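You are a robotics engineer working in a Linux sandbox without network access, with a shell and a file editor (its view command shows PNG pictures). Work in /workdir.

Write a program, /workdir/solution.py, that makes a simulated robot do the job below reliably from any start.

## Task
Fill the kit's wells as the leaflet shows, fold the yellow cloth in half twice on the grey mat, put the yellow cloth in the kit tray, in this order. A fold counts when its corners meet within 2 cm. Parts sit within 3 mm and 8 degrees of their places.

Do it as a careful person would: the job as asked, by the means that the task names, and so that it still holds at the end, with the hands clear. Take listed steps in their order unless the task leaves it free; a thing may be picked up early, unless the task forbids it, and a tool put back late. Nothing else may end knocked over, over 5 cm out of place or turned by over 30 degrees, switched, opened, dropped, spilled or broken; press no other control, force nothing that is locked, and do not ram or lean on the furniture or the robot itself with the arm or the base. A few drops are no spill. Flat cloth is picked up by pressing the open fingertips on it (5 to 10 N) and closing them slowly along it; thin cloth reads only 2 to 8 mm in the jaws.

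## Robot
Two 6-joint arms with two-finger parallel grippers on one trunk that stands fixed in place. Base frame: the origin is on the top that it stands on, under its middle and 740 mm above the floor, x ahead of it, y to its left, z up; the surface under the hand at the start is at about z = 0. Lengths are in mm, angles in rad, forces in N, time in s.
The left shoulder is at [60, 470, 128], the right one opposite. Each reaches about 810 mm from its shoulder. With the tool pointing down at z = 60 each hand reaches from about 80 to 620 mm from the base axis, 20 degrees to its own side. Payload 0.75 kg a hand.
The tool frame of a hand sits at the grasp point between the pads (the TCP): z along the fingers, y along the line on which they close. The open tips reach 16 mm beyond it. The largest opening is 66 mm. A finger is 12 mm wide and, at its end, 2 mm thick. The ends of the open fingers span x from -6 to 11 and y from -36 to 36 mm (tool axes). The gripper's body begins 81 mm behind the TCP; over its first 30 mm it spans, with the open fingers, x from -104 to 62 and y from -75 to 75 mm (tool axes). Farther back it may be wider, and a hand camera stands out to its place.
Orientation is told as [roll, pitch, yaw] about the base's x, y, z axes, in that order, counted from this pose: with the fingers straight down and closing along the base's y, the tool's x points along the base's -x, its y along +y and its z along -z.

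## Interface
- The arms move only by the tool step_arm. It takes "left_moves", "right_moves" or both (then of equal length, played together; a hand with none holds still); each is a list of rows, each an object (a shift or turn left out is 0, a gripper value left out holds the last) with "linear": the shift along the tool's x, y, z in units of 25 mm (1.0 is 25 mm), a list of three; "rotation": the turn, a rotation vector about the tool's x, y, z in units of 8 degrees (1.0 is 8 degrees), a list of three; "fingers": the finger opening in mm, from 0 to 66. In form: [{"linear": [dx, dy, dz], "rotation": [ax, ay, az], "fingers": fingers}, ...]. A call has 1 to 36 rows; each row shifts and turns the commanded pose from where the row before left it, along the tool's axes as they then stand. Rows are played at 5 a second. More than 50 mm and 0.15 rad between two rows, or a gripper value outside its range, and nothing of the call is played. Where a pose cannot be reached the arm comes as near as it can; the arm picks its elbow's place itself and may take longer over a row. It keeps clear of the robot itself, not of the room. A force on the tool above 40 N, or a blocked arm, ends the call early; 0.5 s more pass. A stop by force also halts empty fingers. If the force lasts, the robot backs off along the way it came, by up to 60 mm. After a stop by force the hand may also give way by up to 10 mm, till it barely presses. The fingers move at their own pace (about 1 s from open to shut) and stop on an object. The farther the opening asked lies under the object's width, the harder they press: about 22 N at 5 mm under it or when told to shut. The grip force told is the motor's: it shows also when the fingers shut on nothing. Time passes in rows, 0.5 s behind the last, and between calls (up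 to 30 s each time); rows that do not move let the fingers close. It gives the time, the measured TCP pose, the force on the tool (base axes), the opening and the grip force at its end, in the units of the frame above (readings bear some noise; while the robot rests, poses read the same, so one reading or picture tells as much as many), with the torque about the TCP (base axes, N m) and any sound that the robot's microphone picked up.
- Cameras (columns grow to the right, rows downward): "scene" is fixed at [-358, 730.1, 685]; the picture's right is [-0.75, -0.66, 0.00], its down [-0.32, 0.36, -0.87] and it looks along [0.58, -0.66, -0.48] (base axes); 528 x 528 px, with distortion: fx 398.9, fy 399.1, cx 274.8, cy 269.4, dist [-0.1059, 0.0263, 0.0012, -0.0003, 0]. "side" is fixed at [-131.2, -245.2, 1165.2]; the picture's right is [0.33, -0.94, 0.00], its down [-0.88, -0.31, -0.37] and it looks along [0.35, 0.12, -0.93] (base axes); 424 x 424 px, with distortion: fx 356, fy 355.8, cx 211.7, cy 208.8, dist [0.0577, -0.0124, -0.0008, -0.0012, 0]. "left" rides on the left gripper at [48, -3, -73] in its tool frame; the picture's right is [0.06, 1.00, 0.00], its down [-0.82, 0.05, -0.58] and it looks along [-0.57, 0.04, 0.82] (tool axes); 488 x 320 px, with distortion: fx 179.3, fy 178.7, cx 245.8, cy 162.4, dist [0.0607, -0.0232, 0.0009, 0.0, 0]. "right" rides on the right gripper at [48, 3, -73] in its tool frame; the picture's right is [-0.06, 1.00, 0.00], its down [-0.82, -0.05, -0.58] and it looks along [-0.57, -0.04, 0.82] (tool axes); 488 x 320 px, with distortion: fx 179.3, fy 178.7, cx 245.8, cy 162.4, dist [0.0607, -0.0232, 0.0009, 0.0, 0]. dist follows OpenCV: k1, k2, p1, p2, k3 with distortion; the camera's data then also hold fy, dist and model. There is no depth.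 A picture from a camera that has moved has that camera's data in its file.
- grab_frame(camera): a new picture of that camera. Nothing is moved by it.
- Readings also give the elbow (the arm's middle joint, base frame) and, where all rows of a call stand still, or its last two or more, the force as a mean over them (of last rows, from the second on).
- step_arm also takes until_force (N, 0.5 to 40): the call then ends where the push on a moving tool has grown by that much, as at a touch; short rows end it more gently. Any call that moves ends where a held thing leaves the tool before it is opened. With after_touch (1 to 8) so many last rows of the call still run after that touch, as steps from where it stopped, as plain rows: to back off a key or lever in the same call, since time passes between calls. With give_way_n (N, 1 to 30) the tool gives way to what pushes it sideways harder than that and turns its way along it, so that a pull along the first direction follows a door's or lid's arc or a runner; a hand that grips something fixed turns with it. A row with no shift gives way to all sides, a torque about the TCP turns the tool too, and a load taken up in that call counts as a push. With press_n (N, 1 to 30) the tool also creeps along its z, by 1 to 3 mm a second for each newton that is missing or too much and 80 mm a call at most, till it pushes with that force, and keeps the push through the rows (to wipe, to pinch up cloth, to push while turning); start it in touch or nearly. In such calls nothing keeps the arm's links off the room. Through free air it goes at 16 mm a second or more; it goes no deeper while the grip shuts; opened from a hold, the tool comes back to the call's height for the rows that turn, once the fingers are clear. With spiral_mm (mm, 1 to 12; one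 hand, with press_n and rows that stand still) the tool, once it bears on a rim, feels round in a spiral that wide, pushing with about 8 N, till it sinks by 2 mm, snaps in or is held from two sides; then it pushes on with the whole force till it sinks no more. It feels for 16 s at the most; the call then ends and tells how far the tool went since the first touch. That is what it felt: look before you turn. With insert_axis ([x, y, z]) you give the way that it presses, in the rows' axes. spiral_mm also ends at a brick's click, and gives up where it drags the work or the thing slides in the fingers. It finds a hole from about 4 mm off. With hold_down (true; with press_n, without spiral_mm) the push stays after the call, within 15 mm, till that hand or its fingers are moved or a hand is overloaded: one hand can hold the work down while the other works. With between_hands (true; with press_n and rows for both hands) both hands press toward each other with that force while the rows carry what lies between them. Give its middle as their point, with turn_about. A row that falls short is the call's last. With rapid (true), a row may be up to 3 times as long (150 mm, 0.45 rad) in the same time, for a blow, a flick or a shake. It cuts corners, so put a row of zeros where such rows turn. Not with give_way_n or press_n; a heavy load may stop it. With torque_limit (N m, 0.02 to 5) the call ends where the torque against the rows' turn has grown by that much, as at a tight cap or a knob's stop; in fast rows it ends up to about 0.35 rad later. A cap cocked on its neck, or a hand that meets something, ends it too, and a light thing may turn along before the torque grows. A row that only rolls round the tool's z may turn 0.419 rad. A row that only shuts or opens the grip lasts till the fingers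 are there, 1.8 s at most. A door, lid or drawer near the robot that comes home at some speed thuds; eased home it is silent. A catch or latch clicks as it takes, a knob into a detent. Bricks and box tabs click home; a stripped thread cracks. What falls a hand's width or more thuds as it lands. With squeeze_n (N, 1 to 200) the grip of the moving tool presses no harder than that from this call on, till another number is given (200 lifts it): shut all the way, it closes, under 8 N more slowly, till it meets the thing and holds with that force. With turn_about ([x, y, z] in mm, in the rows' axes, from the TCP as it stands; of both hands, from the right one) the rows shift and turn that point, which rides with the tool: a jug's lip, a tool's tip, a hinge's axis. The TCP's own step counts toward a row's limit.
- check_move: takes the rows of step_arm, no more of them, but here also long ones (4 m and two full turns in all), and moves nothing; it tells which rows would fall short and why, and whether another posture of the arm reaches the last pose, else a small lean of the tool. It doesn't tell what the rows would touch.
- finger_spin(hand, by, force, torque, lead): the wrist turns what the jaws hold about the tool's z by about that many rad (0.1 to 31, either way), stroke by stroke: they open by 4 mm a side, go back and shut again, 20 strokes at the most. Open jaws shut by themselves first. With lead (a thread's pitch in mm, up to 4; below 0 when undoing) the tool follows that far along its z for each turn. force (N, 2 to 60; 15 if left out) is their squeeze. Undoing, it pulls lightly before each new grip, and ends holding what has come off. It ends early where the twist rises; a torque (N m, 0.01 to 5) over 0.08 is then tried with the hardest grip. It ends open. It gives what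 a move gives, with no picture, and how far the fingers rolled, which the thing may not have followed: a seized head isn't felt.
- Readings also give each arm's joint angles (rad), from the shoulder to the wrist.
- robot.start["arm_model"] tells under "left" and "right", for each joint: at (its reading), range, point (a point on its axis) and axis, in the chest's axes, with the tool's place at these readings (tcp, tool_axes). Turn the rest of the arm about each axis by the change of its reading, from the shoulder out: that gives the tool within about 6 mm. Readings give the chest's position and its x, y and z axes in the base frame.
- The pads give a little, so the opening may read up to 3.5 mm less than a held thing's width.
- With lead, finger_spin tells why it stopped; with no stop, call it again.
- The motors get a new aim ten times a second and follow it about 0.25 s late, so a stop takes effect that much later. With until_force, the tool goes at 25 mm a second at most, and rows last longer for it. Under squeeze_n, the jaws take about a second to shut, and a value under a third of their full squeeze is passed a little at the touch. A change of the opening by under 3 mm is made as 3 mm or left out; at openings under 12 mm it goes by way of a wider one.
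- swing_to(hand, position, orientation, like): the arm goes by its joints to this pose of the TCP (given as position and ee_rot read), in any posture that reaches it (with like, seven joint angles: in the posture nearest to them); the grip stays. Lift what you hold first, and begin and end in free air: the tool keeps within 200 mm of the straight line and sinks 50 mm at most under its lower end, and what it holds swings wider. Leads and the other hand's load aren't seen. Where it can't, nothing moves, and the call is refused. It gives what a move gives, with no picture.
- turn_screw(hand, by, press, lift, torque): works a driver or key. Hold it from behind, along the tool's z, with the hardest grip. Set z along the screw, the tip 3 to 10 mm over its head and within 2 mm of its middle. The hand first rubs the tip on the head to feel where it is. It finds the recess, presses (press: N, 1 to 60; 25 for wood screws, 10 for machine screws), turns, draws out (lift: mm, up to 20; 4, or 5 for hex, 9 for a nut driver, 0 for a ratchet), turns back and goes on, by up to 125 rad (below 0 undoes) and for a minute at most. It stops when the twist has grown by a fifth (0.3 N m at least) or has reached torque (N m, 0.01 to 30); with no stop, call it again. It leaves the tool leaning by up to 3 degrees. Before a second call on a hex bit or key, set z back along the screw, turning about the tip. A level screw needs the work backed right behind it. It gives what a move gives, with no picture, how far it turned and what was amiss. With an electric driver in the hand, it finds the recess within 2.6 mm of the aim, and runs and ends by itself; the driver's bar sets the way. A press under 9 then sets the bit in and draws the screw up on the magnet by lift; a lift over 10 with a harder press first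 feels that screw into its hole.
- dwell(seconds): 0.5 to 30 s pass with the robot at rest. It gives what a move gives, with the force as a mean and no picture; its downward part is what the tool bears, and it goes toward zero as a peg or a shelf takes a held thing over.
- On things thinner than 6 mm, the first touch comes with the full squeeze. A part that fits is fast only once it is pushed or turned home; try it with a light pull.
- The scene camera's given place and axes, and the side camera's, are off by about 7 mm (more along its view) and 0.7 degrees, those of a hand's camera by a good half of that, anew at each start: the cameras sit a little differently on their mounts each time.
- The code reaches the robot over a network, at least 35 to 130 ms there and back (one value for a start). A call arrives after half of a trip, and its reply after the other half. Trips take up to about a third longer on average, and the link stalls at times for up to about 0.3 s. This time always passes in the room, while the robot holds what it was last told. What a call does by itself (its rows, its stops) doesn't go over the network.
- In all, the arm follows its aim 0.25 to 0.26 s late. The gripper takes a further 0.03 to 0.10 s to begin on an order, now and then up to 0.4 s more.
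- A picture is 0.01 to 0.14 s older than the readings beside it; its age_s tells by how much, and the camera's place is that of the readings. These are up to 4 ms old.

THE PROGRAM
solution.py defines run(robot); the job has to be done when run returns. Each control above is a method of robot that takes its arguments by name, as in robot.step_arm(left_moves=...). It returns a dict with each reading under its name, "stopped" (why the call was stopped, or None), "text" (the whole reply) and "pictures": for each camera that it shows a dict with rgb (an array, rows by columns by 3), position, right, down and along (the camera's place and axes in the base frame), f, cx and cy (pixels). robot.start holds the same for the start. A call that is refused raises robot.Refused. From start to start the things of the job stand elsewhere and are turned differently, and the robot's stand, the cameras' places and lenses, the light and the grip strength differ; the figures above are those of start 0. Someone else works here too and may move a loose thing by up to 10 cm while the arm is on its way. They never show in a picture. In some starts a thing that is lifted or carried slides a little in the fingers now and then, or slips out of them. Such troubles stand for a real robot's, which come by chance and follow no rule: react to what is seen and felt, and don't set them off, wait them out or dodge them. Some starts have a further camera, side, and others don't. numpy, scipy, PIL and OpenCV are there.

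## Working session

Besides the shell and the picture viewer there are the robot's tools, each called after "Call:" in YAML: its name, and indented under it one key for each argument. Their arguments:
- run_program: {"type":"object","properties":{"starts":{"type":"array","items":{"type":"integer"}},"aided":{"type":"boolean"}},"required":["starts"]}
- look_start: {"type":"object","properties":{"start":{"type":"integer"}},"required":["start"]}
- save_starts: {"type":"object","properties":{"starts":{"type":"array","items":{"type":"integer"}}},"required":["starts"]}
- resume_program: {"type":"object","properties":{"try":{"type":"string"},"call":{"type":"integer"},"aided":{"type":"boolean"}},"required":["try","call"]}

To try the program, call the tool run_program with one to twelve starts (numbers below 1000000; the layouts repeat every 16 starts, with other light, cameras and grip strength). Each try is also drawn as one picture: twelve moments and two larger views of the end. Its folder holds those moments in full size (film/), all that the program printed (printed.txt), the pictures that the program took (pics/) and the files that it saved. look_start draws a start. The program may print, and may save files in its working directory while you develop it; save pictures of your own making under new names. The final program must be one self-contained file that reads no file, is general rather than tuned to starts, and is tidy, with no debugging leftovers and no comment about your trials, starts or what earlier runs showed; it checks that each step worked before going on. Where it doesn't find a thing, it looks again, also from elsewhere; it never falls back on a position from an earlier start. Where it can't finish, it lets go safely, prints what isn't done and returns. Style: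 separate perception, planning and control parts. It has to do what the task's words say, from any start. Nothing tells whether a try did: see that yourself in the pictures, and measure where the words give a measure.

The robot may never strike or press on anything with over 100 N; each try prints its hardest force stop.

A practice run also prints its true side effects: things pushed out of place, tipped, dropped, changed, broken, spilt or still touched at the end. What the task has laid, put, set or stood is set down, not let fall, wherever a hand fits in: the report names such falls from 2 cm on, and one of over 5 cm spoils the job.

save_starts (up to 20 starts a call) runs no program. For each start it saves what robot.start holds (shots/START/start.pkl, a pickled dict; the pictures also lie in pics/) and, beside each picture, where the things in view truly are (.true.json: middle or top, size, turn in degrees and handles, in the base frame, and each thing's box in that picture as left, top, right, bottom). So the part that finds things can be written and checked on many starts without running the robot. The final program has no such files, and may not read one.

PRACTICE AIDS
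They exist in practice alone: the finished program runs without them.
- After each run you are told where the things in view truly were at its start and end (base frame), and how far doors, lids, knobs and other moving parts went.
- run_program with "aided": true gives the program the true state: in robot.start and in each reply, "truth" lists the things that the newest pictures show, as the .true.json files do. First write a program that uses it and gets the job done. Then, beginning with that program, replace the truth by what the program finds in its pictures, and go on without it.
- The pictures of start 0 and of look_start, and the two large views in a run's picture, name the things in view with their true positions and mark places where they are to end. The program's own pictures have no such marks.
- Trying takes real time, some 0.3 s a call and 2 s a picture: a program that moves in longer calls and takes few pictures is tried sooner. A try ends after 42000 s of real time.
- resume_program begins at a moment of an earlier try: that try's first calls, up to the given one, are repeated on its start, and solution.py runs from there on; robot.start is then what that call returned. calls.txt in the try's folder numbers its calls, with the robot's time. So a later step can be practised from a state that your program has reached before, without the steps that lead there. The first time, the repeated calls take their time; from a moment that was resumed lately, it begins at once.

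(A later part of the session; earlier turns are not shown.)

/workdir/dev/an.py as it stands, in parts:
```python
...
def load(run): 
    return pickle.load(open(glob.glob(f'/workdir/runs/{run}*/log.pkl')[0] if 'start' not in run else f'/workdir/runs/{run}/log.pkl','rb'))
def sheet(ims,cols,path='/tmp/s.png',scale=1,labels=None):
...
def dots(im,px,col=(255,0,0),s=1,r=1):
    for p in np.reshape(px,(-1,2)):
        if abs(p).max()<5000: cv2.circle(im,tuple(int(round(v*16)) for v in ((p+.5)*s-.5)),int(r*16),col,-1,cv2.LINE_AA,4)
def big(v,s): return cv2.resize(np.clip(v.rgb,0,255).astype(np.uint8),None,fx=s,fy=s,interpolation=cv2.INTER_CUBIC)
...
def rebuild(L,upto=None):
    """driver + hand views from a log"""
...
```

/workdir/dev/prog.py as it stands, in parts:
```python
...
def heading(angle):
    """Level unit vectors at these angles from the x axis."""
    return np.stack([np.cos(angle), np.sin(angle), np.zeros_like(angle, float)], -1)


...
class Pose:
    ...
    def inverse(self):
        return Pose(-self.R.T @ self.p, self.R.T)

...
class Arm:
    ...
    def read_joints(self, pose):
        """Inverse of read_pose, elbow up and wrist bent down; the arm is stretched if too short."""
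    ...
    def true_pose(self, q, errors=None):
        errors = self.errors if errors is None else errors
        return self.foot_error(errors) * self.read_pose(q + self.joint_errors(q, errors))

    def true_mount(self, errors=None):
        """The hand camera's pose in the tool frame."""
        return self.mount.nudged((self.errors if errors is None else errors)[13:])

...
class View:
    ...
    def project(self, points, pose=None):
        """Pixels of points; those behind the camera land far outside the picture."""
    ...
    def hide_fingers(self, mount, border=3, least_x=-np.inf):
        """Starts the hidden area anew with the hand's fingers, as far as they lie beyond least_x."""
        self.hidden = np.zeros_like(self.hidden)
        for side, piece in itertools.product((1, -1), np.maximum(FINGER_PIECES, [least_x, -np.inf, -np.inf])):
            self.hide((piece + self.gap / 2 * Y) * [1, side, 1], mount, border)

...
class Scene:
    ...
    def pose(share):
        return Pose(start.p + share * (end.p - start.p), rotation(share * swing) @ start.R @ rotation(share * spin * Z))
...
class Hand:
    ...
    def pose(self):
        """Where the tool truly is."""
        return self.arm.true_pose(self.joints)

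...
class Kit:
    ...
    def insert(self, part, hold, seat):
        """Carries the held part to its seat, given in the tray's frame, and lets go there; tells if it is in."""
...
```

```bash
cd /workdir; grep -h real runs/012_*/log.txt | tr '\n' ' '; echo; cat runs/012_*/log.txt | grep -v 'miss\|real\|agreeing' | cut -d']' -f2- | sort | cut -c1-150
```

```text
[148 232s] real 1045 [143 200s] real 813 [148 217s] real 1116 [151 221s] real 1009 [151 215s] real 1016 [145 230s] real 1049 [154 236s] real 1067 [150 229s] real 1159 [147 243s] real 1174 [150 222s] real 964 [148 227s] real 1048 [146 223s] real 999 
 STOP stopped in row 1 (left hand): the held thing left the tool; the commanded pose is now the measured one
 STOP stopped in row 1 (left hand): the held thing left the tool; the commanded pose is now the measured one
 STOP stopped in row 10 (left hand): the held thing left the tool; the commanded pose is now the measured one
 STOP stopped in row 11 (left hand): the held thing left the tool; the commanded pose is now the measured one
 STOP stopped in row 2 (left hand): the force on the tool passed its limit at 50 N (the readings are from after the stop); the commanded pose is now t
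 STOP stopped in row 2 (left hand): the force on the tool passed its limit at 64 N (the readings are from after the stop); the commanded pose is now t
 STOP stopped in row 2 (left hand): the held thing left the tool; the commanded pose is now the measured one
 STOP stopped in row 2 (left hand): the held thing left the tool; the commanded pose is now the measured one
 STOP stopped in row 3 (left hand): the force on the tool passed its limit at 59 N (the readings are from after the stop); the commanded pose is now t
 STOP stopped in row 3 (left hand): the held thing left the tool; the commanded pose is now the measured one
 STOP stopped in row 3 (left hand): the held thing left the tool; the commanded pose is now the measured one
 STOP stopped in row 3 (left hand): the held thing left the tool; the commanded pose is now the measured one
 STOP stopped in row 4 (left hand): the held thing left the tool; the commanded pose is now the measured one
 STOP stopped in row 5 (left hand): the held thing left the tool; the commanded pose is now the measured one
 STOP stopped in row 5 (left hand): the held thing left the tool; the commanded pose is now the measured one
 STOP stopped in row 6 (left hand): the held thing left the tool; the commanded pose is now the measured one
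 STOP stopped in row 6 (left hand): the held thing left the tool; the commanded pose is now the measured one
 STOP stopped in row 7 (left hand): the force on the tool passed its limit at 40 N (the readings are from after the stop); the commanded pose is now t
 STOP stopped in row 7 (left hand): the force on the tool passed its limit at 40 N (the readings are from after the stop); the commanded pose is now t
 STOP stopped in row 7 (left hand): the force on the tool passed its limit at 41 N (the readings are from after the stop); the commanded pose is now t
 STOP stopped in row 7 (left hand): the force on the tool passed its limit at 42 N (the readings are from after the stop); the commanded pose is now t
 STOP stopped in row 7 (left hand): the force on the tool passed its limit at 51 N (the readings are from after the stop); the commanded pose is now t
 STOP stopped in row 7 (left hand): the force on the tool passed its limit at 52 N (the readings are from after the stop); the commanded pose is now t
 STOP stopped in row 7 (left hand): the held thing left the tool; the commanded pose is now the measured one
 STOP stopped in row 7 (left hand): the held thing left the tool; the commanded pose is now the measured one
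 STOP stopped in row 8 (left hand): the force on the tool passed its limit at 44 N (the readings are from after the stop); the commanded pose is now t
 STOP stopped in row 8 (left hand): the held thing left the tool; the commanded pose is now the measured one
 STOP stopped in row 9 (left hand): the held thing left the tool; the commanded pose is now the measured one
 STOP stopped in row 9 (left hand): the held thing left the tool; the commanded pose is now the measured one
 STOP stopped in row 9 (left hand): the held thing left the tool; the commanded pose is now the measured one
 across 50 0 35 d 3 span 171 cz 1 touch [ 0.1 -0.2 -2.4] f 18.9 gaps 1.9 1.9 rel [26.7 -0.6 13.8] after [13.3 10.5 -3.3]
 across 50 0 35 d 3 span 199 cz 6 touch [-2.4  1.5 -1.7] f 15.5 gaps 2.0 2.0 rel [19.6 -4.3  9.6] after [ 5.9 -6.3 -3. ]
 across 50 0 35 d 3 span 207 cz 23 touch [ 0.8  0.3 -3.1] f 17.4 gaps 2.6 2.5 rel [53.3 19.4  3.8] after [ -8.4 -11.1   2.1]
 across 50 0 35 d 6 span 108 cz 5 touch [-0.7  0.4 -1.7] f 23.1 gaps 2.5 2.2 rel [35.6  0.3 11.7] after [-2.5 -3.4 -3.1]
 across 50 0 35 d 6 span 126 cz 1 touch [-1.7  3.9 -2.3] f 19.8 gaps 16.4 19.2 rel [47.2  2.9 69.1] after [ 12.6   4.6 -13. ]
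 across 50 0 35 d 6 span 128 cz 1 touch [-0.6  0.6 -2.6] f -1.5 gaps 40.9 40.6 rel [40.7  0.1 48.9] after [16.7  3.1 -2.8]
 across 50 0 35 d 6 span 129 cz 8 touch [-0.2 -0.1 -2.1] f 33.7 gaps 28.1 29.7 rel [48.4 -4.5 60.6] after [ 14.2  -3.1 -11.9]
 across 50 0 35 d 6 span 135 cz 1 touch [-1.4  0.4 -1.7] f 25.9 gaps 2.0 1.8 rel [28.2 -9.  -0.8] after [  7.1 -35.8  -2.9]
 across 50 0 35 d 6 span 99 cz 1 touch [-2.8  2.2 -2.1] f 17.5 gaps 22.2 22.4 rel [ 47.5 -12.1  68.2] after [ 87.6 -12.2 -12.1]
 diag 28 -5 0 d 3 span 100 cz 1 touch [-0.7 -0.1 -1.8] f 11.7 gaps 2.2 1.8 rel [-1.   1.9 -6.2] after [ 5.  -4.3  0.9]
 diag 28 -5 0 d 3 span 105 cz 18 touch [-1.7 -1.  -2.3] f 18.5 gaps 2.1 1.9 rel [  0.9   1.8 -25.3] after [25.1 -5.  -4. ]
 diag 28 -5 0 d 3 span 117 cz 11 touch [-0.9 -0.8 -2.6] f 13.8 gaps 3.7 1.5 rel [  0.2   0.6 -14.2] after [14.6  2.6  8.7]
 diag 28 -5 0 d 3 span 136 cz 1 touch [-1.1 -1.  -1.5] f 16.6 gaps 2.4 2.4 rel [9.7 1.6 1.4] after [  8.7 -10.3  -2.7]
 diag 28 -5 0 d 3 span 93 cz 5 touch [-0.3 -1.4 -2.3] f 20.9 gaps 1.9 1.9 rel [4.2 0.8 2.1] after [ 2.  -4.3 -6.9]
 diag 28 -5 0 d 6 span 114 cz 9 touch [-0.2 -3.1 -1.8] f 24.6 gaps 2.3 2.3 rel [-0.9  2.7 -6.3] after [ 0.9  1.2 -3.9]
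 diag 28 -5 0 d 6 span 154 cz 1 touch [-1.1 -1.8 -2.1] f 37.3 gaps 2.4 2.2 rel [-11.1   1.7   2.5] after [ 5.4  7.  -2.6]
 diag 28 -5 0 d 6 span 219 cz 2 touch [-1.3 -0.2 -1.8] f 17.6 gaps 3.1 2.8 rel [ 3.3  0.3 -1.2] after [ 6.4 -4.4  1. ]
 diag 28 -5 0 d 6 span 97 cz 1 touch [-1.8 -0.8 -1.6] f 18.2 gaps 2.1 1.8 rel [0.2 1.  1.4] after [ 4.5 -2.4 -3. ]
 diag 40 -5 0 d 3 span 109 cz 1 touch [-2.4 -3.  -1.9] f 19.7 gaps 1.6 1.6 rel [  3.    1.2 -13.9] after [-4.8 -3.8 -2.2]
 diag 40 -5 0 d 3 span 115 cz 1 touch [-1.8  2.  -1.7] f 18.1 gaps 3.5 3.4 rel [ 8.6 -2.3  1.1] after [10.3  4.4 -2.3]
 diag 40 -5 0 d 3 span 120 cz 2 touch [-0.6 -1.2 -1.1] f 13.4 gaps 1.8 1.6 rel [  1.8   2.4 -21.2] after [-10.7   3.3   6.2]
 diag 40 -5 0 d 3 span 122 cz 1 touch [ 0.4 -0.2 -1.6] f 9.9 gaps 1.8 1.8 rel [  2.1   1.9 -11.7] after [-3.3 -3.  -3.6]
 diag 40 -5 0 d 3 span 127 cz 9 touch [-0.9  2.  -1.7] f 18.9 gaps 1.6 1.6 rel [ -2.5  -2.9 -21.6] after [-6.3  0.9 -4.2]
 diag 40 -5 0 d 3 span 196 cz 5 touch [-0.6  0.1 -1.8] f 13.6 gaps 2.5 2.5 rel [-1.4 -0.2  0.9] after [10.2  3.7 -2.1]
 diag 40 -5 0 d 6 span 103 cz 1 touch [-1.7 -2.2 -1.6] f 16.6 gaps 2.2 2.2 rel [2.  2.2 1. ] after [ 4.3 -6.6 -2.6]
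 diag 40 -5 0 d 6 span 106 cz 3 touch [-1.3 -1.9 -1.2] f 20.4 gaps 1.4 1.4 rel [ 1.1  1.4 -0.5] after [ 7.1 -0.3 -4.4]
 diag 40 -5 0 d 6 span 114 cz 1 touch [-1.4 -0.1 -0.8] f 20.1 gaps 1.8 1.8 rel [-0.8  2.5 -9.6] after [ 0.8 -3.  -2. ]
 diag 46 -18 0 d 3 span 100 cz 1 touch [-0.4 -2.7 -2. ] f 10.7 gaps 2.8 2.5 rel [-1.8  2.3 -5.8] after [-0.5 -3.6  3.8]
 diag 46 -18 0 d 3 span 109 cz 1 touch [-2.1 -2.3 -1.7] f 23.2 gaps 25.7 26.0 rel [-1.3 22.4 66.3] after [ 9.2  6.4 -7.1]
 diag 46 -18 0 d 3 span 125 cz 1 touch [-1.4 -1.9 -2.1] f 17.7 gaps 3.0 1.9 rel [0.2 1.4 0.4] after [ 3.3 -1.9 -3. ]
 diag 46 -18 0 d 3 span 128 cz 1 touch [-0.4  0.2 -1.1] f 13.4 gaps 3.5 3.5 rel [ 2.5 -0.1  1.2] after [-3.8 -6.6 -4.6]
 diag 46 -18 0 d 3 span 187 cz 1 touch [-4.  -0.  -1.7] f 10.6 gaps 3.1 3.0 rel [ 7.4 15.6  6.8] after [-31.9  -9.7   4.3]
 diag 46 -18 0 d 6 span 121 cz 14 touch [-3.  -1.2 -2.2] f 16.9 gaps 2.4 2.4 rel [ 10.7   3.3 -13.3] after [-11.4  -5.8  -2.8]
 diag 46 -18 0 d 6 span 132 cz 1 touch [-0.9 -2.8 -1.4] f 17.7 gaps 5.8 5.8 rel [-1.7  3.  -0.5] after [ -4.7  -0.9 -12.2]
 diag 46 -18 0 d 6 span 142 cz 1 touch [-2.3 -2.6 -1. ] f 15.1 gaps 1.7 1.7 rel [-1.4  0.6 -1. ] after [-0.5  7.6 -1.9]
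 diag 46 -18 0 d 6 span 154 cz 1 touch [-0.4 -0.4 -1.1] f 28.3 gaps 2.9 2.6 rel [-7.6  0.9  1.9] after [ 4.3  3.3 -2. ]
 diag 56 -5 0 d 3 span 127 cz 1 touch [-0.2  1.1 -1.3] f 10.9 gaps 3.1 3.1 rel [-4.7  1.2  1.8] after [24.2 19.1 -2.7]
 diag 56 -5 0 d 3 span 128 cz 20 touch [-1.1 -2.5 -2.1] f 11.2 gaps 3.0 3.0 rel [  5.1   3.2 -17. ] after [ -6.5  -0.1 -10.7]
 diag 56 -5 0 d 3 span 97 cz 1 touch [-0.5 -1.8 -1.5] f 10.4 gaps 1.9 1.8 rel [ 3.6  1.6 -2.1] after [14.5 -5.1 -2.5]
 diag 56 -5 0 d 3 span 98 cz 1 touch [-1.5 -1.7 -1.4] f 10.9 gaps 2.0 2.0 rel [0.6 0.8 0.4] after [13.1 -1.8 -2.5]
 diag 56 -5 0 d 6 span 106 cz 1 touch [-1.  -3.6 -1. ] f 30.1 gaps 48.4 48.4 rel [ 2.5 31.9 67.6] after [  8.2   0.9 -10.5]
 diag 56 -5 0 d 6 span 108 cz 1 touch [-3.3 -1.5 -1.2] f 9.5 gaps 2.9 2.8 rel [5.9 1.8 0.7] after [ 9.  -5.3 -2.7]
 diag 56 -5 0 d 6 span 90 cz 1 touch [ 0.4 -0.4 -1.5] f 31.0 gaps 3.5 2.9 rel [-1.5  0.8  1.4] after [17.7 -3.6 -2.6]
 diag 56 -5 0 d 6 span 94 cz 1 touch [-2.3 -3.6 -1.5] f 27.7 gaps 45.0 45.0 rel [-1.7 30.5 69.9] after [ 17.4   3.6 -11.4]
 diag 56 -5 0 d 6 span 99 cz 5 touch [-1.2 -2.8 -2.1] f 21.1 gaps 2.2 1.9 rel [ 7.4  1.8 -4.4] after [ 2.  -8.3 -6.9]
 diagridge 50 10 0 d 3 span 105 cz 13 touch [-1.8 -0.  -2.7] f 11.6 gaps 2.7 2.7 rel [-4.  13.6  4.7] after [-6.6  5.5 -9.3]
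 diagridge 50 10 0 d 3 span 120 cz 1 touch [-0.9 -0.1 -2.1] f 12.1 gaps 3.0 3.0 rel [ 3.6 10.7 16.4] after [-4.8 -2.7 -3.4]
 diagridge 50 10 0 d 3 span 134 cz 1 touch [ 0.4 -0.9 -1.2] f 13.1 gaps 2.4 2.4 rel [-8.6 -2.8  9.8] after [ 1.8  2.4 -2.1]
 diagridge 50 10 0 d 3 span 84 cz 1 touch [-0.8 -1.1 -1.8] f 15.6 gaps 38.4 38.4 rel [18.1 46.5 65.6] after [ 13.6 -17.2  -9.7]
 diagridge 50 10 0 d 6 span 108 cz 1 touch [-1.2 -3.2 -2.1] f 26.3 gaps 3.2 3.0 rel [ 3.5 19.1 20.2] after [-12.7  -4.9  -3.4]
 diagridge 50 10 0 d 6 span 119 cz 1 touch [-1.2 -0.5 -1.7] f 30.8 gaps 2.9 2.6 rel [-6.7  6.  14. ] after [ 0.2  3.7 -2.6]
 diagridge 50 10 0 d 6 span 124 cz 11 touch [ 3.5  2.3 -1. ] f 33.6 gaps 2.3 2.3 rel [  3.3 -13.8   1.9] after [ 2.1  8.5 -3.2]
 diagridge 50 10 0 d 6 span 137 cz 1 touch [-1.2  1.1 -1.7] f 18.6 gaps 2.9 2.9 rel [ 8.3 -0.2  7.9] after [21.9 -5.6 -1.3]
 diagridge 50 10 0 d 6 span 98 cz 1 touch [-0.8 -1.  -2.5] f 20.8 gaps 3.8 3.0 rel [-0.2  6.2 10.8] after [ 0.4 -3.2 -3.3]
 edge 28 -6 15 d 3 span 117 cz 14 touch [ 0.3  1.3 -2.2] f 18.0 gaps 2.6 1.9 rel [ 28.  -13.1  16.8] after [-22.    2.8   0.6]
 edge 28 -6 15 d 3 span 122 cz 8 touch [-1.3  0.9 -3.1] f 14.3 gaps 3.6 2.3 rel [-2.2 24.6 33.3] after [-17.1  11.   -0.5]
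 edge 28 -6 15 d 3 span 169 cz 1 touch [ 1.2  3.8 -2.9] f 17.8 gaps 0.0 0.0 rel [10.1  3.  43.8] after None
 edge 28 -6 15 d 6 span 100 cz 1 touch [-1.5  0.8 -1.8] f 19.4 gaps 15.6 15.9 rel [21.6  7.2 71.2] after [ 97.5  -5.6 -12.9]
 edge 28 -6 15 d 6 span 102 cz 1 touch [-1.1  0.3 -2.1] f 27.8 gaps 2.5 2.2 rel [17.   0.9 -4. ] after [-6.6 -1.   0.4]
 edge 28 -6 15 d 6 span 130 cz 8 touch [-1.7  2.2 -2.1] f 27.3 gaps 3.5 3.2 rel [  9.5 -14.8   4. ] after [ -3.9  -7.5 -10.5]
 edge 28 -6 15 d 6 span 133 cz 1 touch [-0.9 -0.9 -2.1] f 21.2 gaps 2.4 2.3 rel [ 6.1 -1.5  9.1] after [ 2.9  9.6 -3.3]
 edge 28 -6 15 d 6 span 153 cz 1 touch [-0.6  1.  -1.9] f 17.8 gaps 2.8 2.5 rel [ 6.2  5.  15.2] after [23.6 -0.  -2.4]
 edge 28 -6 15 d 6 span 198 cz 1 touch [-1.   1.9 -1.7] f 25.7 gaps 1.9 1.6 rel [31.2 -3.  13.6] after [-0.9 -5.6  1.5]
 edge 40 -18 15 d 3 span 105 cz 4 touch [-1.  -1.  -1.7] f 12.4 gaps 0.0 0.0 rel [18.2  9.6 57.2] after None
 edge 40 -18 15 d 3 span 110 cz 1 touch [-2.7  0.3 -2.6] f 8.1 gaps 0.0 0.0 rel [16.2  0.4 66.3] after None
 edge 40 -18 15 d 3 span 114 cz 1 touch [-1.   1.  -1.8] f 24.7 gaps 9.8 1.8 rel [26.9 -5.5  3.7] after [15.7 25.8 -3.6]
 edge 40 -18 15 d 3 span 122 cz 8 touch [-0.8  2.1 -1.8] f 23.4 gaps 7.8 2.3 rel [  3.3  -1.2 -12.8] after [-10.4  -2.7  -4.8]
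 edge 40 -18 15 d 3 span 203 cz 6 touch [-1.8  1.  -1.5] f 12.2 gaps 6.2 3.4 rel [ 11.3  -0.7 -10.4] after [ 1.8  3.3 -3.7]
 edge 40 -18 15 d 3 span 90 cz 1 touch [-0.4  0.7 -1.5] f 9.4 gaps 8.6 2.2 rel [ 3.9 -2.5  4.9] after [-0.6 -8.1 -3.9]
 edge 40 -18 15 d 6 span 120 cz 1 touch [ 0.8  2.5 -1.5] f 15.8 gaps 5.7 1.8 rel [ 8.7 -3.2 -1.9] after [ 1.8 -3.6 -3.6]
 edge 40 -18 15 d 6 span 188 cz 1 touch [-0.6  1.  -2.5] f 34.7 gaps 35.6 35.6 rel [ 12.4 -15.1  68.4] after [ -4.9 -23.3 -10.8]
 edge 40 -18 15 d 6 span 95 cz 1 touch [-1.8  1.3 -1.5] f 17.1 gaps 8.8 2.1 rel [6.3 0.9 6.2] after [-0.  -3.3 -4.3]
 edge 40 -6 15 d 3 span 103 cz 2 touch [-1.2 -0.6 -2.4] f 16.0 gaps 10.5 10.0 rel [ 17.2   5.6 -14.8] after [-6.  -7.9 -0.4]
 edge 40 -6 15 d 3 span 198 cz 4 touch [ 0.1 -0.  -1.5] f 13.8 gaps 4.3 3.2 rel [18.3  6.5  0.7] after [ 0.1  2.9 -4.8]
 edge 40 -6 15 d 3 span 96 cz 1 touch [-0.  -0.2 -1.8] f 10.0 gaps 4.6 2.8 rel [19.5  0.2  1.1] after [-1.7 -7.9 -2.7]
 edge 40 -6 15 d 3 span 97 cz 2 touch [-2.5 -1.6 -1.6] f 13.7 gaps 2.2 2.2 rel [17.7  1.2  0.2] after [-2.   1.7 -4.9]
 edge 40 -6 15 d 6 span 102 cz 1 touch [-1.7  3.2 -1.5] f 27.7 gaps 2.4 2.2 rel [16.  -1.7  1.8] after [ 3.9  9.  -2.5]
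 edge 40 -6 15 d 6 span 110 cz 17 touch [-1.   3.6 -2. ] f 20.6 gaps 1.9 1.8 rel [ 13.3  -3.6 -25.6] after [ 1.6 12.   0.8]
 edge 40 -6 15 d 6 span 121 cz 1 touch [ 2.7  0.5 -2.8] f 12.2 gaps 4.8 4.8 rel [14.9 -4.   2.1] after [ -2.6  -6.5 -15. ]
 edge 40 -6 15 d 6 span 127 cz 1 touch [ 1.   1.5 -0.9] f 23.2 gaps 2.4 2.4 rel [14.6 -6.6  5.9] after [-4.1 -3.9 -3.1]
 edge 40 -6 15 d 6 span 93 cz 1 touch [ 1.1 -0.2 -1.5] f 36.1 gaps 9.0 2.6 rel [12.4 -0.1  3.7] after [ 3.6 -7.3 -2.7]
 edge 40 -6 25 d 3 span 119 cz 7 touch [-1.9 -0.3 -1.8] f 11.3 gaps 2.2 2.2 rel [32.5  5.4 -3.4] after [-5.9 -1.6 -9.5]
 edge 40 -6 25 d 3 span 128 cz 1 touch [-0.4  0.4 -3.2] f 12.6 gaps 2.4 2.4 rel [11.5 26.1  9.4] after [-14.3  17.7   8.4]
 edge 40 -6 25 d 3 span 94 cz 1 touch [-0.6  2.6 -1.6] f 13.9 gaps 2.9 2.9 rel [29.  -0.7 -2.6] after [-4.1 11.7 -2.4]
 edge 40 -6 25 d 6 span 111 cz 1 touch [-2.2  2.6 -3.2] f 15.5 gaps 3.5 1.6 rel [41.7 -4.1 56.7] after [ 8.  -8.5 -4.4]
 edge 40 -6 25 d 6 span 132 cz 1 touch [-1.1  0.8 -1.5] f 25.3 gaps 14.4 17.3 rel [24.6  2.  68.5] after [ 34.7 -12.7 -13. ]
 edge 40 -6 25 d 6 span 135 cz 1 touch [-0.6  1.  -1.5] f 27.6 gaps 5.2 2.3 rel [22.2 18.9  0.1] after [-3.2  1.1 -2.2]
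 edge 40 -6 25 d 6 span 135 cz 10 touch [ 0.1 -0.2 -2.3] f 9.0 gaps 2.3 2.3 rel [ 27.9 -15.7   3.6] after [-8.   0.4 -1.3]
 edge 40 -6 25 d 6 span 137 cz 1 touch [ 0.7  0.7 -1.3] f 23.6 gaps 36.8 36.8 rel [ 27.7 -11.6  68.5] after [ 26.4   2.4 -12.3]
 edge 40 -6 25 d 6 span 199 cz 1 touch [-1.7  0.6 -1.3] f 19.6 gaps 4.5 4.8 rel [20.   4.6 65.7] after [  0.7   0.8 -10.8]
 edge 56 -6 15 d 3 span 113 cz 11 touch [-1.1  1.8 -1.5] f 10.0 gaps 2.4 2.2 rel [ 20.   -4.8 -18. ] after [ 6.1 18.6 -6.4]
 edge 56 -6 15 d 3 span 141 cz 1 touch [-0.7  0.2 -2. ] f 11.5 gaps 2.9 2.9 rel [20.3 -3.9  9.5] after [-8.2 -4.7 -3.8]
 edge 56 -6 15 d 6 span 106 cz 1 touch [-0.7  0.5 -2.3] f 13.1 gaps 11.8 2.7 rel [0.7 0.  2.5] after [11.4  0.5 -3.5]
 edge 56 -6 15 d 6 span 127 cz 1 touch [ 0.3  3.6 -1.8] f 23.1 gaps 2.9 2.6 rel [ 19.7 -17.8  12.8] after [-21.1 -10.4  -2.5]
 edge 56 -6 15 d 6 span 129 cz 7 touch [-0.8  0.3 -2.3] f 6.6 gaps 45.3 45.3 rel [ 24.2 -24.8  35.6] after [17.8  7.6  0.9]
 edge 56 -6 15 d 6 span 140 cz 1 touch [-1.9  0.3 -1. ] f 22.7 gaps 3.8 3.1 rel [14.4  1.2  8.5] after [-2.8  1.9 -1.7]
 edge 56 -6 15 d 6 span 144 cz 1 touch [-4.5 -0.8 -2.6] f 0.4 gaps 0.0 0.0 rel [16.  25.  62.3] after None
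 edge 56 -6 15 d 6 span 147 cz 1 touch [-1.1  2.2 -1.8] f 24.6 gaps 4.0 2.9 rel [21.3  5.8 11.1] after [-7.7 -4.5 -2.8]
 edge 56 -6 15 d 6 span 203 cz 5 touch [ 1.3  6.2 -2.2] f 18.7 gaps 3.1 2.2 rel [10.   6.9 10.8] after [ 0.1 -8.5 -6. ]
 edgeridge 50 8 18 d 3 span 105 cz 1 touch [ 0.2  1.9 -2.7] f 18.2 gaps 12.4 15.1 rel [ 20.2 -44.4  65.7] after [20.7  2.7 -9.1]
 edgeridge 50 8 18 d 3 span 140 cz 1 touch [-0.1 -0.4 -1.1] f 15.8 gaps 3.5 3.1 rel [11.4 20.5 10.1] after [-1.4  8.1 -2.2]
 edgeridge 50 8 18 d 3 span 93 cz 1 touch [ 0.5 -0.5 -2.2] f 17.3 gaps 3.5 2.9 rel [11.7 14.2 13.6] after [ 1.2  9.6 -2.8]
 edgeridge 50 8 18 d 6 span 101 cz 1 touch [-0.8  0.7 -2.1] f 27.5 gaps 2.4 2.4 rel [ 19.5 -10.   15.4] after [-6.  -1.9 -3.5]
 edgeridge 50 8 18 d 6 span 114 cz 1 touch [-1.   0.9 -3.5] f 19.0 gaps 40.1 43.1 rel [22.5 27.1 69.9] after [ 28.2  -7.1 -17.5]
 edgeridge 50 8 18 d 6 span 129 cz 8 touch [ 0.2  1.7 -3.1] f 13.4 gaps 2.7 2.6 rel [ 11.  -19.2 -11.9] after [ -3.  -10.8   5.8]
 edgeridge 50 8 18 d 6 span 142 cz 1 touch [-2.5 -1.  -1.5] f 29.1 gaps 3.6 2.3 rel [ 8.  15.4 25.6] after [-4.8  9.6 -0. ]
 edgeridge 50 8 18 d 6 span 168 cz 5 touch [-1.  -0.  -1.4] f 24.6 gaps 6.5 6.5 rel [ 2.  -5.7 32.1] after [ 22.1  -3.5 -13.4]
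 edgeridge 50 8 18 d 6 span 99 cz 1 touch [-0.   2.7 -1.9] f 20.0 gaps 22.1 22.6 rel [ 18.7 -43.6  68.6] after [ 91.4  -6.5 -13.1]
```

```bash
cd /workdir
python3 -c "
import sys; sys.path.insert(0,'dev')
from an import *
ims=[];lab=[]
for s in range(12):
    f=sorted(glob.glob(f'runs/012_start{s}/film/*.png'))[-1]
    im=cv2.imread(f)[...,::-1]; print(im.shape,end=''); ims.append(im[250:470,90:420]); lab.append(s)
sheet(ims,4,labels=lab,scale=1.2)
"
```

```text
(400, 640, 3)(400, 640, 3)(400, 640, 3)(400, 640, 3)(400, 640, 3)(400, 640, 3)(400, 640, 3)(400, 640, 3)(400, 640, 3)(400, 640, 3)(400, 640, 3)(400, 640, 3)
```

View /tmp/s.png

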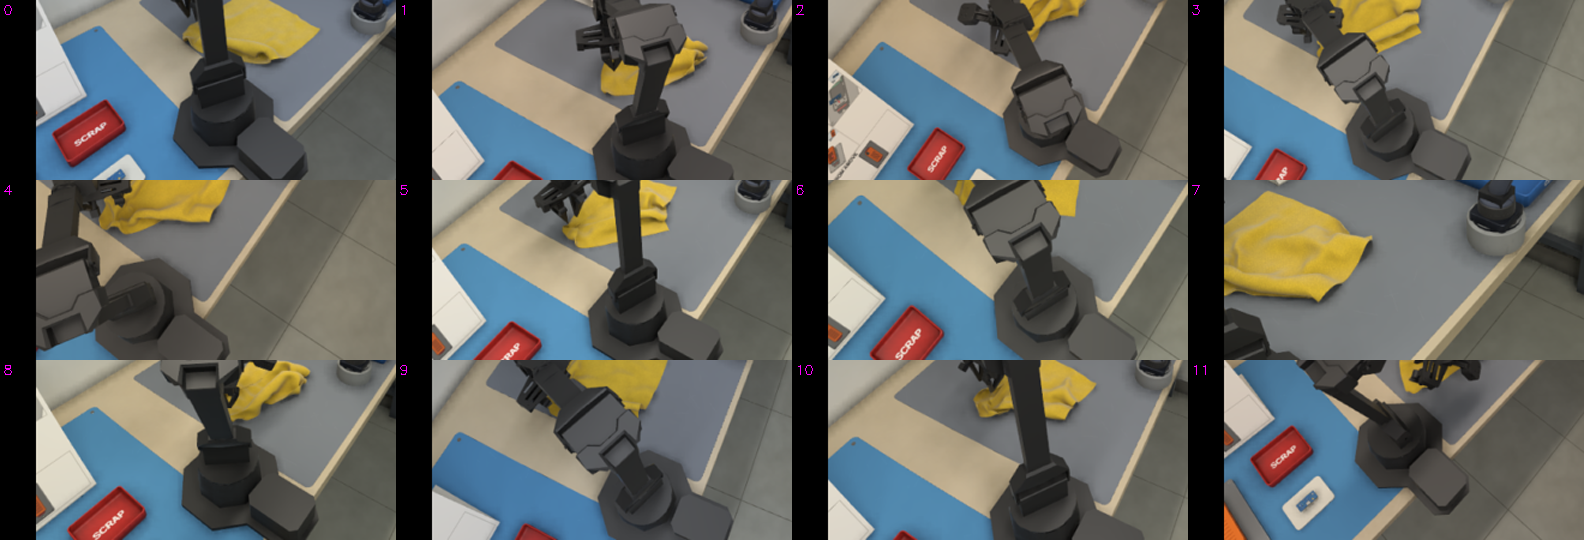

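```bash
cd /workdir && for d in runs/011_*; do grep -E 'gripped|lined|down' $d/log.txt | cut -d']' -f2- | awk '/gripped/{g=$2} /lined/{l=$0} /down/{print g, l, $0}' | cut -c1-100; done | sort -n | sed 's/  */ /g'
```

```text
19.4 lined [-0.3 0.4 0.2] down [1. 0. 2.] [ 0.6 0. -0.8] 19.4
19.6 lined [ 0.3 -1.5 0.3] down [-1.2 -0.9 2.7] [-1.1 -0.3 -0.4] 19.6
19.6 lined [-0.6 -0. -0.1] down [0.1 0.5 1.7] [ 0.9 0.2 -1.6] 19.6
19.7 lined [-0.1 -0.3 1.7] down [0.1 0.2 0.3] [-0.3 -1.2 -0.1] 19.7
19.8 lined [ 0.2 -0.2 -0.3] down [ 0.4 -0.4 2.1] [-1.7 -1.4 -0.8] 20.0
19.8 lined [ 0.3 -0.3 -1.8] down [ 0.5 -0.9 27.3] [ 2.6 2.3 -1.7] 19.8
19.8 lined [ 0.5 0.2 -0.5] down [ 0.7 -1.9 25.6] [ 1. 1. -5.5] 19.8
19.8 lined [ 0.7 -0.4 0.2] down [ 1.3 1.7 25.3] [ 2.6 1.4 -1.1] 19.8
19.8 lined [-0. 0.8 0.1] down [-0.4 0.1 5.8] [ 1. 1.7 -1.7] 19.8
19.8 lined [-0.2 0.4 0.5] down [-1.1 0.3 2.7] [ 0.9 1. -1.6] 19.8
19.8 lined [0.3 0.3 2.1] down [ 0.9 -1.9 25.7] [ 1.7 1.8 -1.7] 19.8
19.8 lined [0.8 0.4 0. ] down [-0. 0.5 2.9] [ 1.2 -1.2 -0.2] 19.8
19.8 lined [0.9 0.7 0.3] down [ 0.1 -2.2 27.3] [ 3.3 1.7 -3. ] 19.8
24.5 lined [ 0.1 -0.3 0.3] down [-0.8 -0.9 23.9] [-0.1 0.4 0.8] 24.5
24.5 lined [-0.2 -0.5 -0.6] down [-1.1 0.7 0.5] [-0.1 -0.4 -2.3] 24.5
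24.5 lined [-1. -0.3 0.5] down [-0.8 -0.3 0.5] [-1. 0. -0.7] 24.5
24.5 lined [0.7 1.7 2.2] down [-0.3 1. 1.2] [ 1.5 0.8 -0.5] 24.5
24.6 lined [ 0.1 -0.7 0.2] down [-1.9 -0. 0.5] [ 0.2 -0.9 -1.6] 24.6
24.6 lined [ 0.6 -0.5 -0. ] down [-0.5 0.5 1. ] [ 0.6 -1.4 -1.9] 24.6
24.6 lined [0.5 0.1 1. ] down [ 0.4 -0.3 1.6] [-0.2 -1.7 -0.3] 24.5
24.7 lined [ 0.2 0.1 -1.2] down [ 1.4 0.8 -1.9] [ 2.2 1.4 -2.3] 24.7
24.7 lined [-0.2 0.4 -0.7] down [-0.6 -0.2 0.6] [-1.9 -0.4 -2.3] 24.7
30.4 lined [ 1.2 -0.1 1.4] down [ 1.2 -0.2 1.3] [-1.5 -1.9 0.1] 30.4
30.5 lined [-0.1 0.5 -0.3] down [1.5 0.8 1.3] [0.8 3.7 1.2] 30.5
30.6 lined [ 0. -0.2 0.2] down [1.2 0. 1.9] [0.6 0.3 1.9] 30.6
30.6 lined [ 0.1 -0.4 -0.2] down [ 0.1 -0.5 1. ] [-0.3 -1.2 0.7] 30.6
30.6 lined [ 0.4 -0.9 -0.8] down [ 0.3 -1.2 1.4] [-0.9 -1.1 -1.3] 30.2
30.6 lined [ 0.5 -0.2 0.7] down [-2.4 0.1 20.2] [ 1.1 2.8 -4.3] 30.2
30.6 lined [ 1.8 -0.4 0. ] down [ 0.1 -2. 21.5] [-1. -2.7 -3. ] 30.6
30.7 lined [ 0.2 -0.3 1.2] down [-0.6 -0.2 1.2] [ 0. 2. -0.2] 30.7
30.8 lined [ 2. -0. 0.1] down [-1.7 1. 25.1] [-2.3 -4. 0. ] 30.8
30.8 lined [-0.1 -0.8 -0.8] down [ 0.1 1.5 -1.1] [-0.7 0.2 -1.9] 30.8
30.9 lined [ 1.4 1.2 -0.3] down [ 0.2 -0.7 1.5] [-0.7 -2.1 -2. ] 30.9
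33.9 lined [ 0.2 -0.2 -0.2] down [ 0.4 -0.9 1.4] [ 1.2 0. -0.2] 33.9
34.2 lined [ 0.3 -0.5 0.5] down [ 1.3 -0.7 3.2] [-1.1 -1.2 -0.2] 32.7
34.2 lined [-0.2 0.2 -0. ] down [ 0.5 -1.1 1.1] [ 1.2 -0.1 3.4] 34.2
34.2 lined [0. 0.3 0.6] down [-1. 1.1 2. ] [ 0.4 1.5 -1. ] 34.2
34.3 lined [-0.7 -0.6 0.5] down [1.2 0.1 1.1] [0.6 1.5 0.2] 34.3
34.6 lined [-0.3 -0.6 0.4] down [ 1.5 -0.7 -2.1] [-0.9 -0.8 -1. ] 34.6
34.8 lined [ 0.4 -0.2 0.4] down [ 0.5 -1.3 1.4] [ 0. -1. -0.4] 34.8
35.3 lined [-0.2 1.2 0.5] down [ 0.3 -0.7 -2.5] [0.3 1.2 0.1] 35.3
43.0 lined [ 0.4 -0.4 -0.1] down [-1.8 0.8 24.4] [ 1.6 2. -0.2] 43.0
43.0 lined [-0.4 -1.2 -0.9] down [ 0.5 -0.3 1.5] [ 0.1 -1.5 -0.6] 43.0
43.0 lined [0.7 0.8 1.4] down [-0.3 -0.3 21.7] [-1.3 -0.7 -3.7] 43.0
43.1 lined [-0.3 -0.5 0.4] down [ 1.2 -0.3 1.9] [ 0.4 0.4 -0.2] 43.1
43.2 lined [ 0.1 -0.3 -0.4] down [-0.8 -0.3 2.2] [-0.1 -0.1 0.6] 43.2
43.2 lined [ 0.9 -0.4 0.2] down [-0.1 -0. 2.2] [ 0.5 1.6 -0.3] 43.2
43.2 lined [-0.5 0.2 0.3] down [-0.3 0.8 1.3] [-0.7 0.9 -1.6] 43.2
43.3 lined [ 0.2 0.1 -0.4] down [-0.4 1.1 1.6] [ 1.3 1.5 -1.3] 43.3
43.4 lined [ 1. 0.1 -0.3] down [-0.6 -0.9 1.4] [ 0.5 0.7 -0.9] 43.2
43.5 lined [-0.1 0.3 -0.4] down [-0.7 0.5 2.1] [1.3 1.5 0. ] 43.2
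```

```bash
cd /workdir && cat >> dev/an.py <<'EOF'
def calibrated(run):
    """log, scene, all hand views with calibrated poses"""
    L=load(run); d,views=rebuild(L); arms=L['keep']['arms']
    for v in views:
        a=arms[v.hand]; v.joints=a.read_joints(v.read_pose*a.mount.inverse()); v.pose=a.true_pose(v.joints)*a.true_mount(); v.hide_fingers(a.true_mount())
    return L,L['keep']['scene'],views
EOF
python3 -c "
import sys; sys.path.insert(0,'dev')
from an import *
L,sc,vs=calibrated('012_start3')
ims=[]
a=np.linspace(0,2*np.pi,40)
for k in (6,8,9,10,12,14):
    v=vs[k]; im=big(v,1.5)
    for z in (0,40): dots(im,v.project(50*heading(a)+z*Z),s=1.5)
    for z in range(60,400,40): dots(im,v.project(np.array([[x,0,z] for x in range(-150,60,25)])),(0,255,0),s=1.5); dots(im,v.project(np.array([[0,0,z]])),(0,0,255),s=1.5,r=2)
    ims.append(im)
sheet(ims,2)
"
```

```text
(no output)
```

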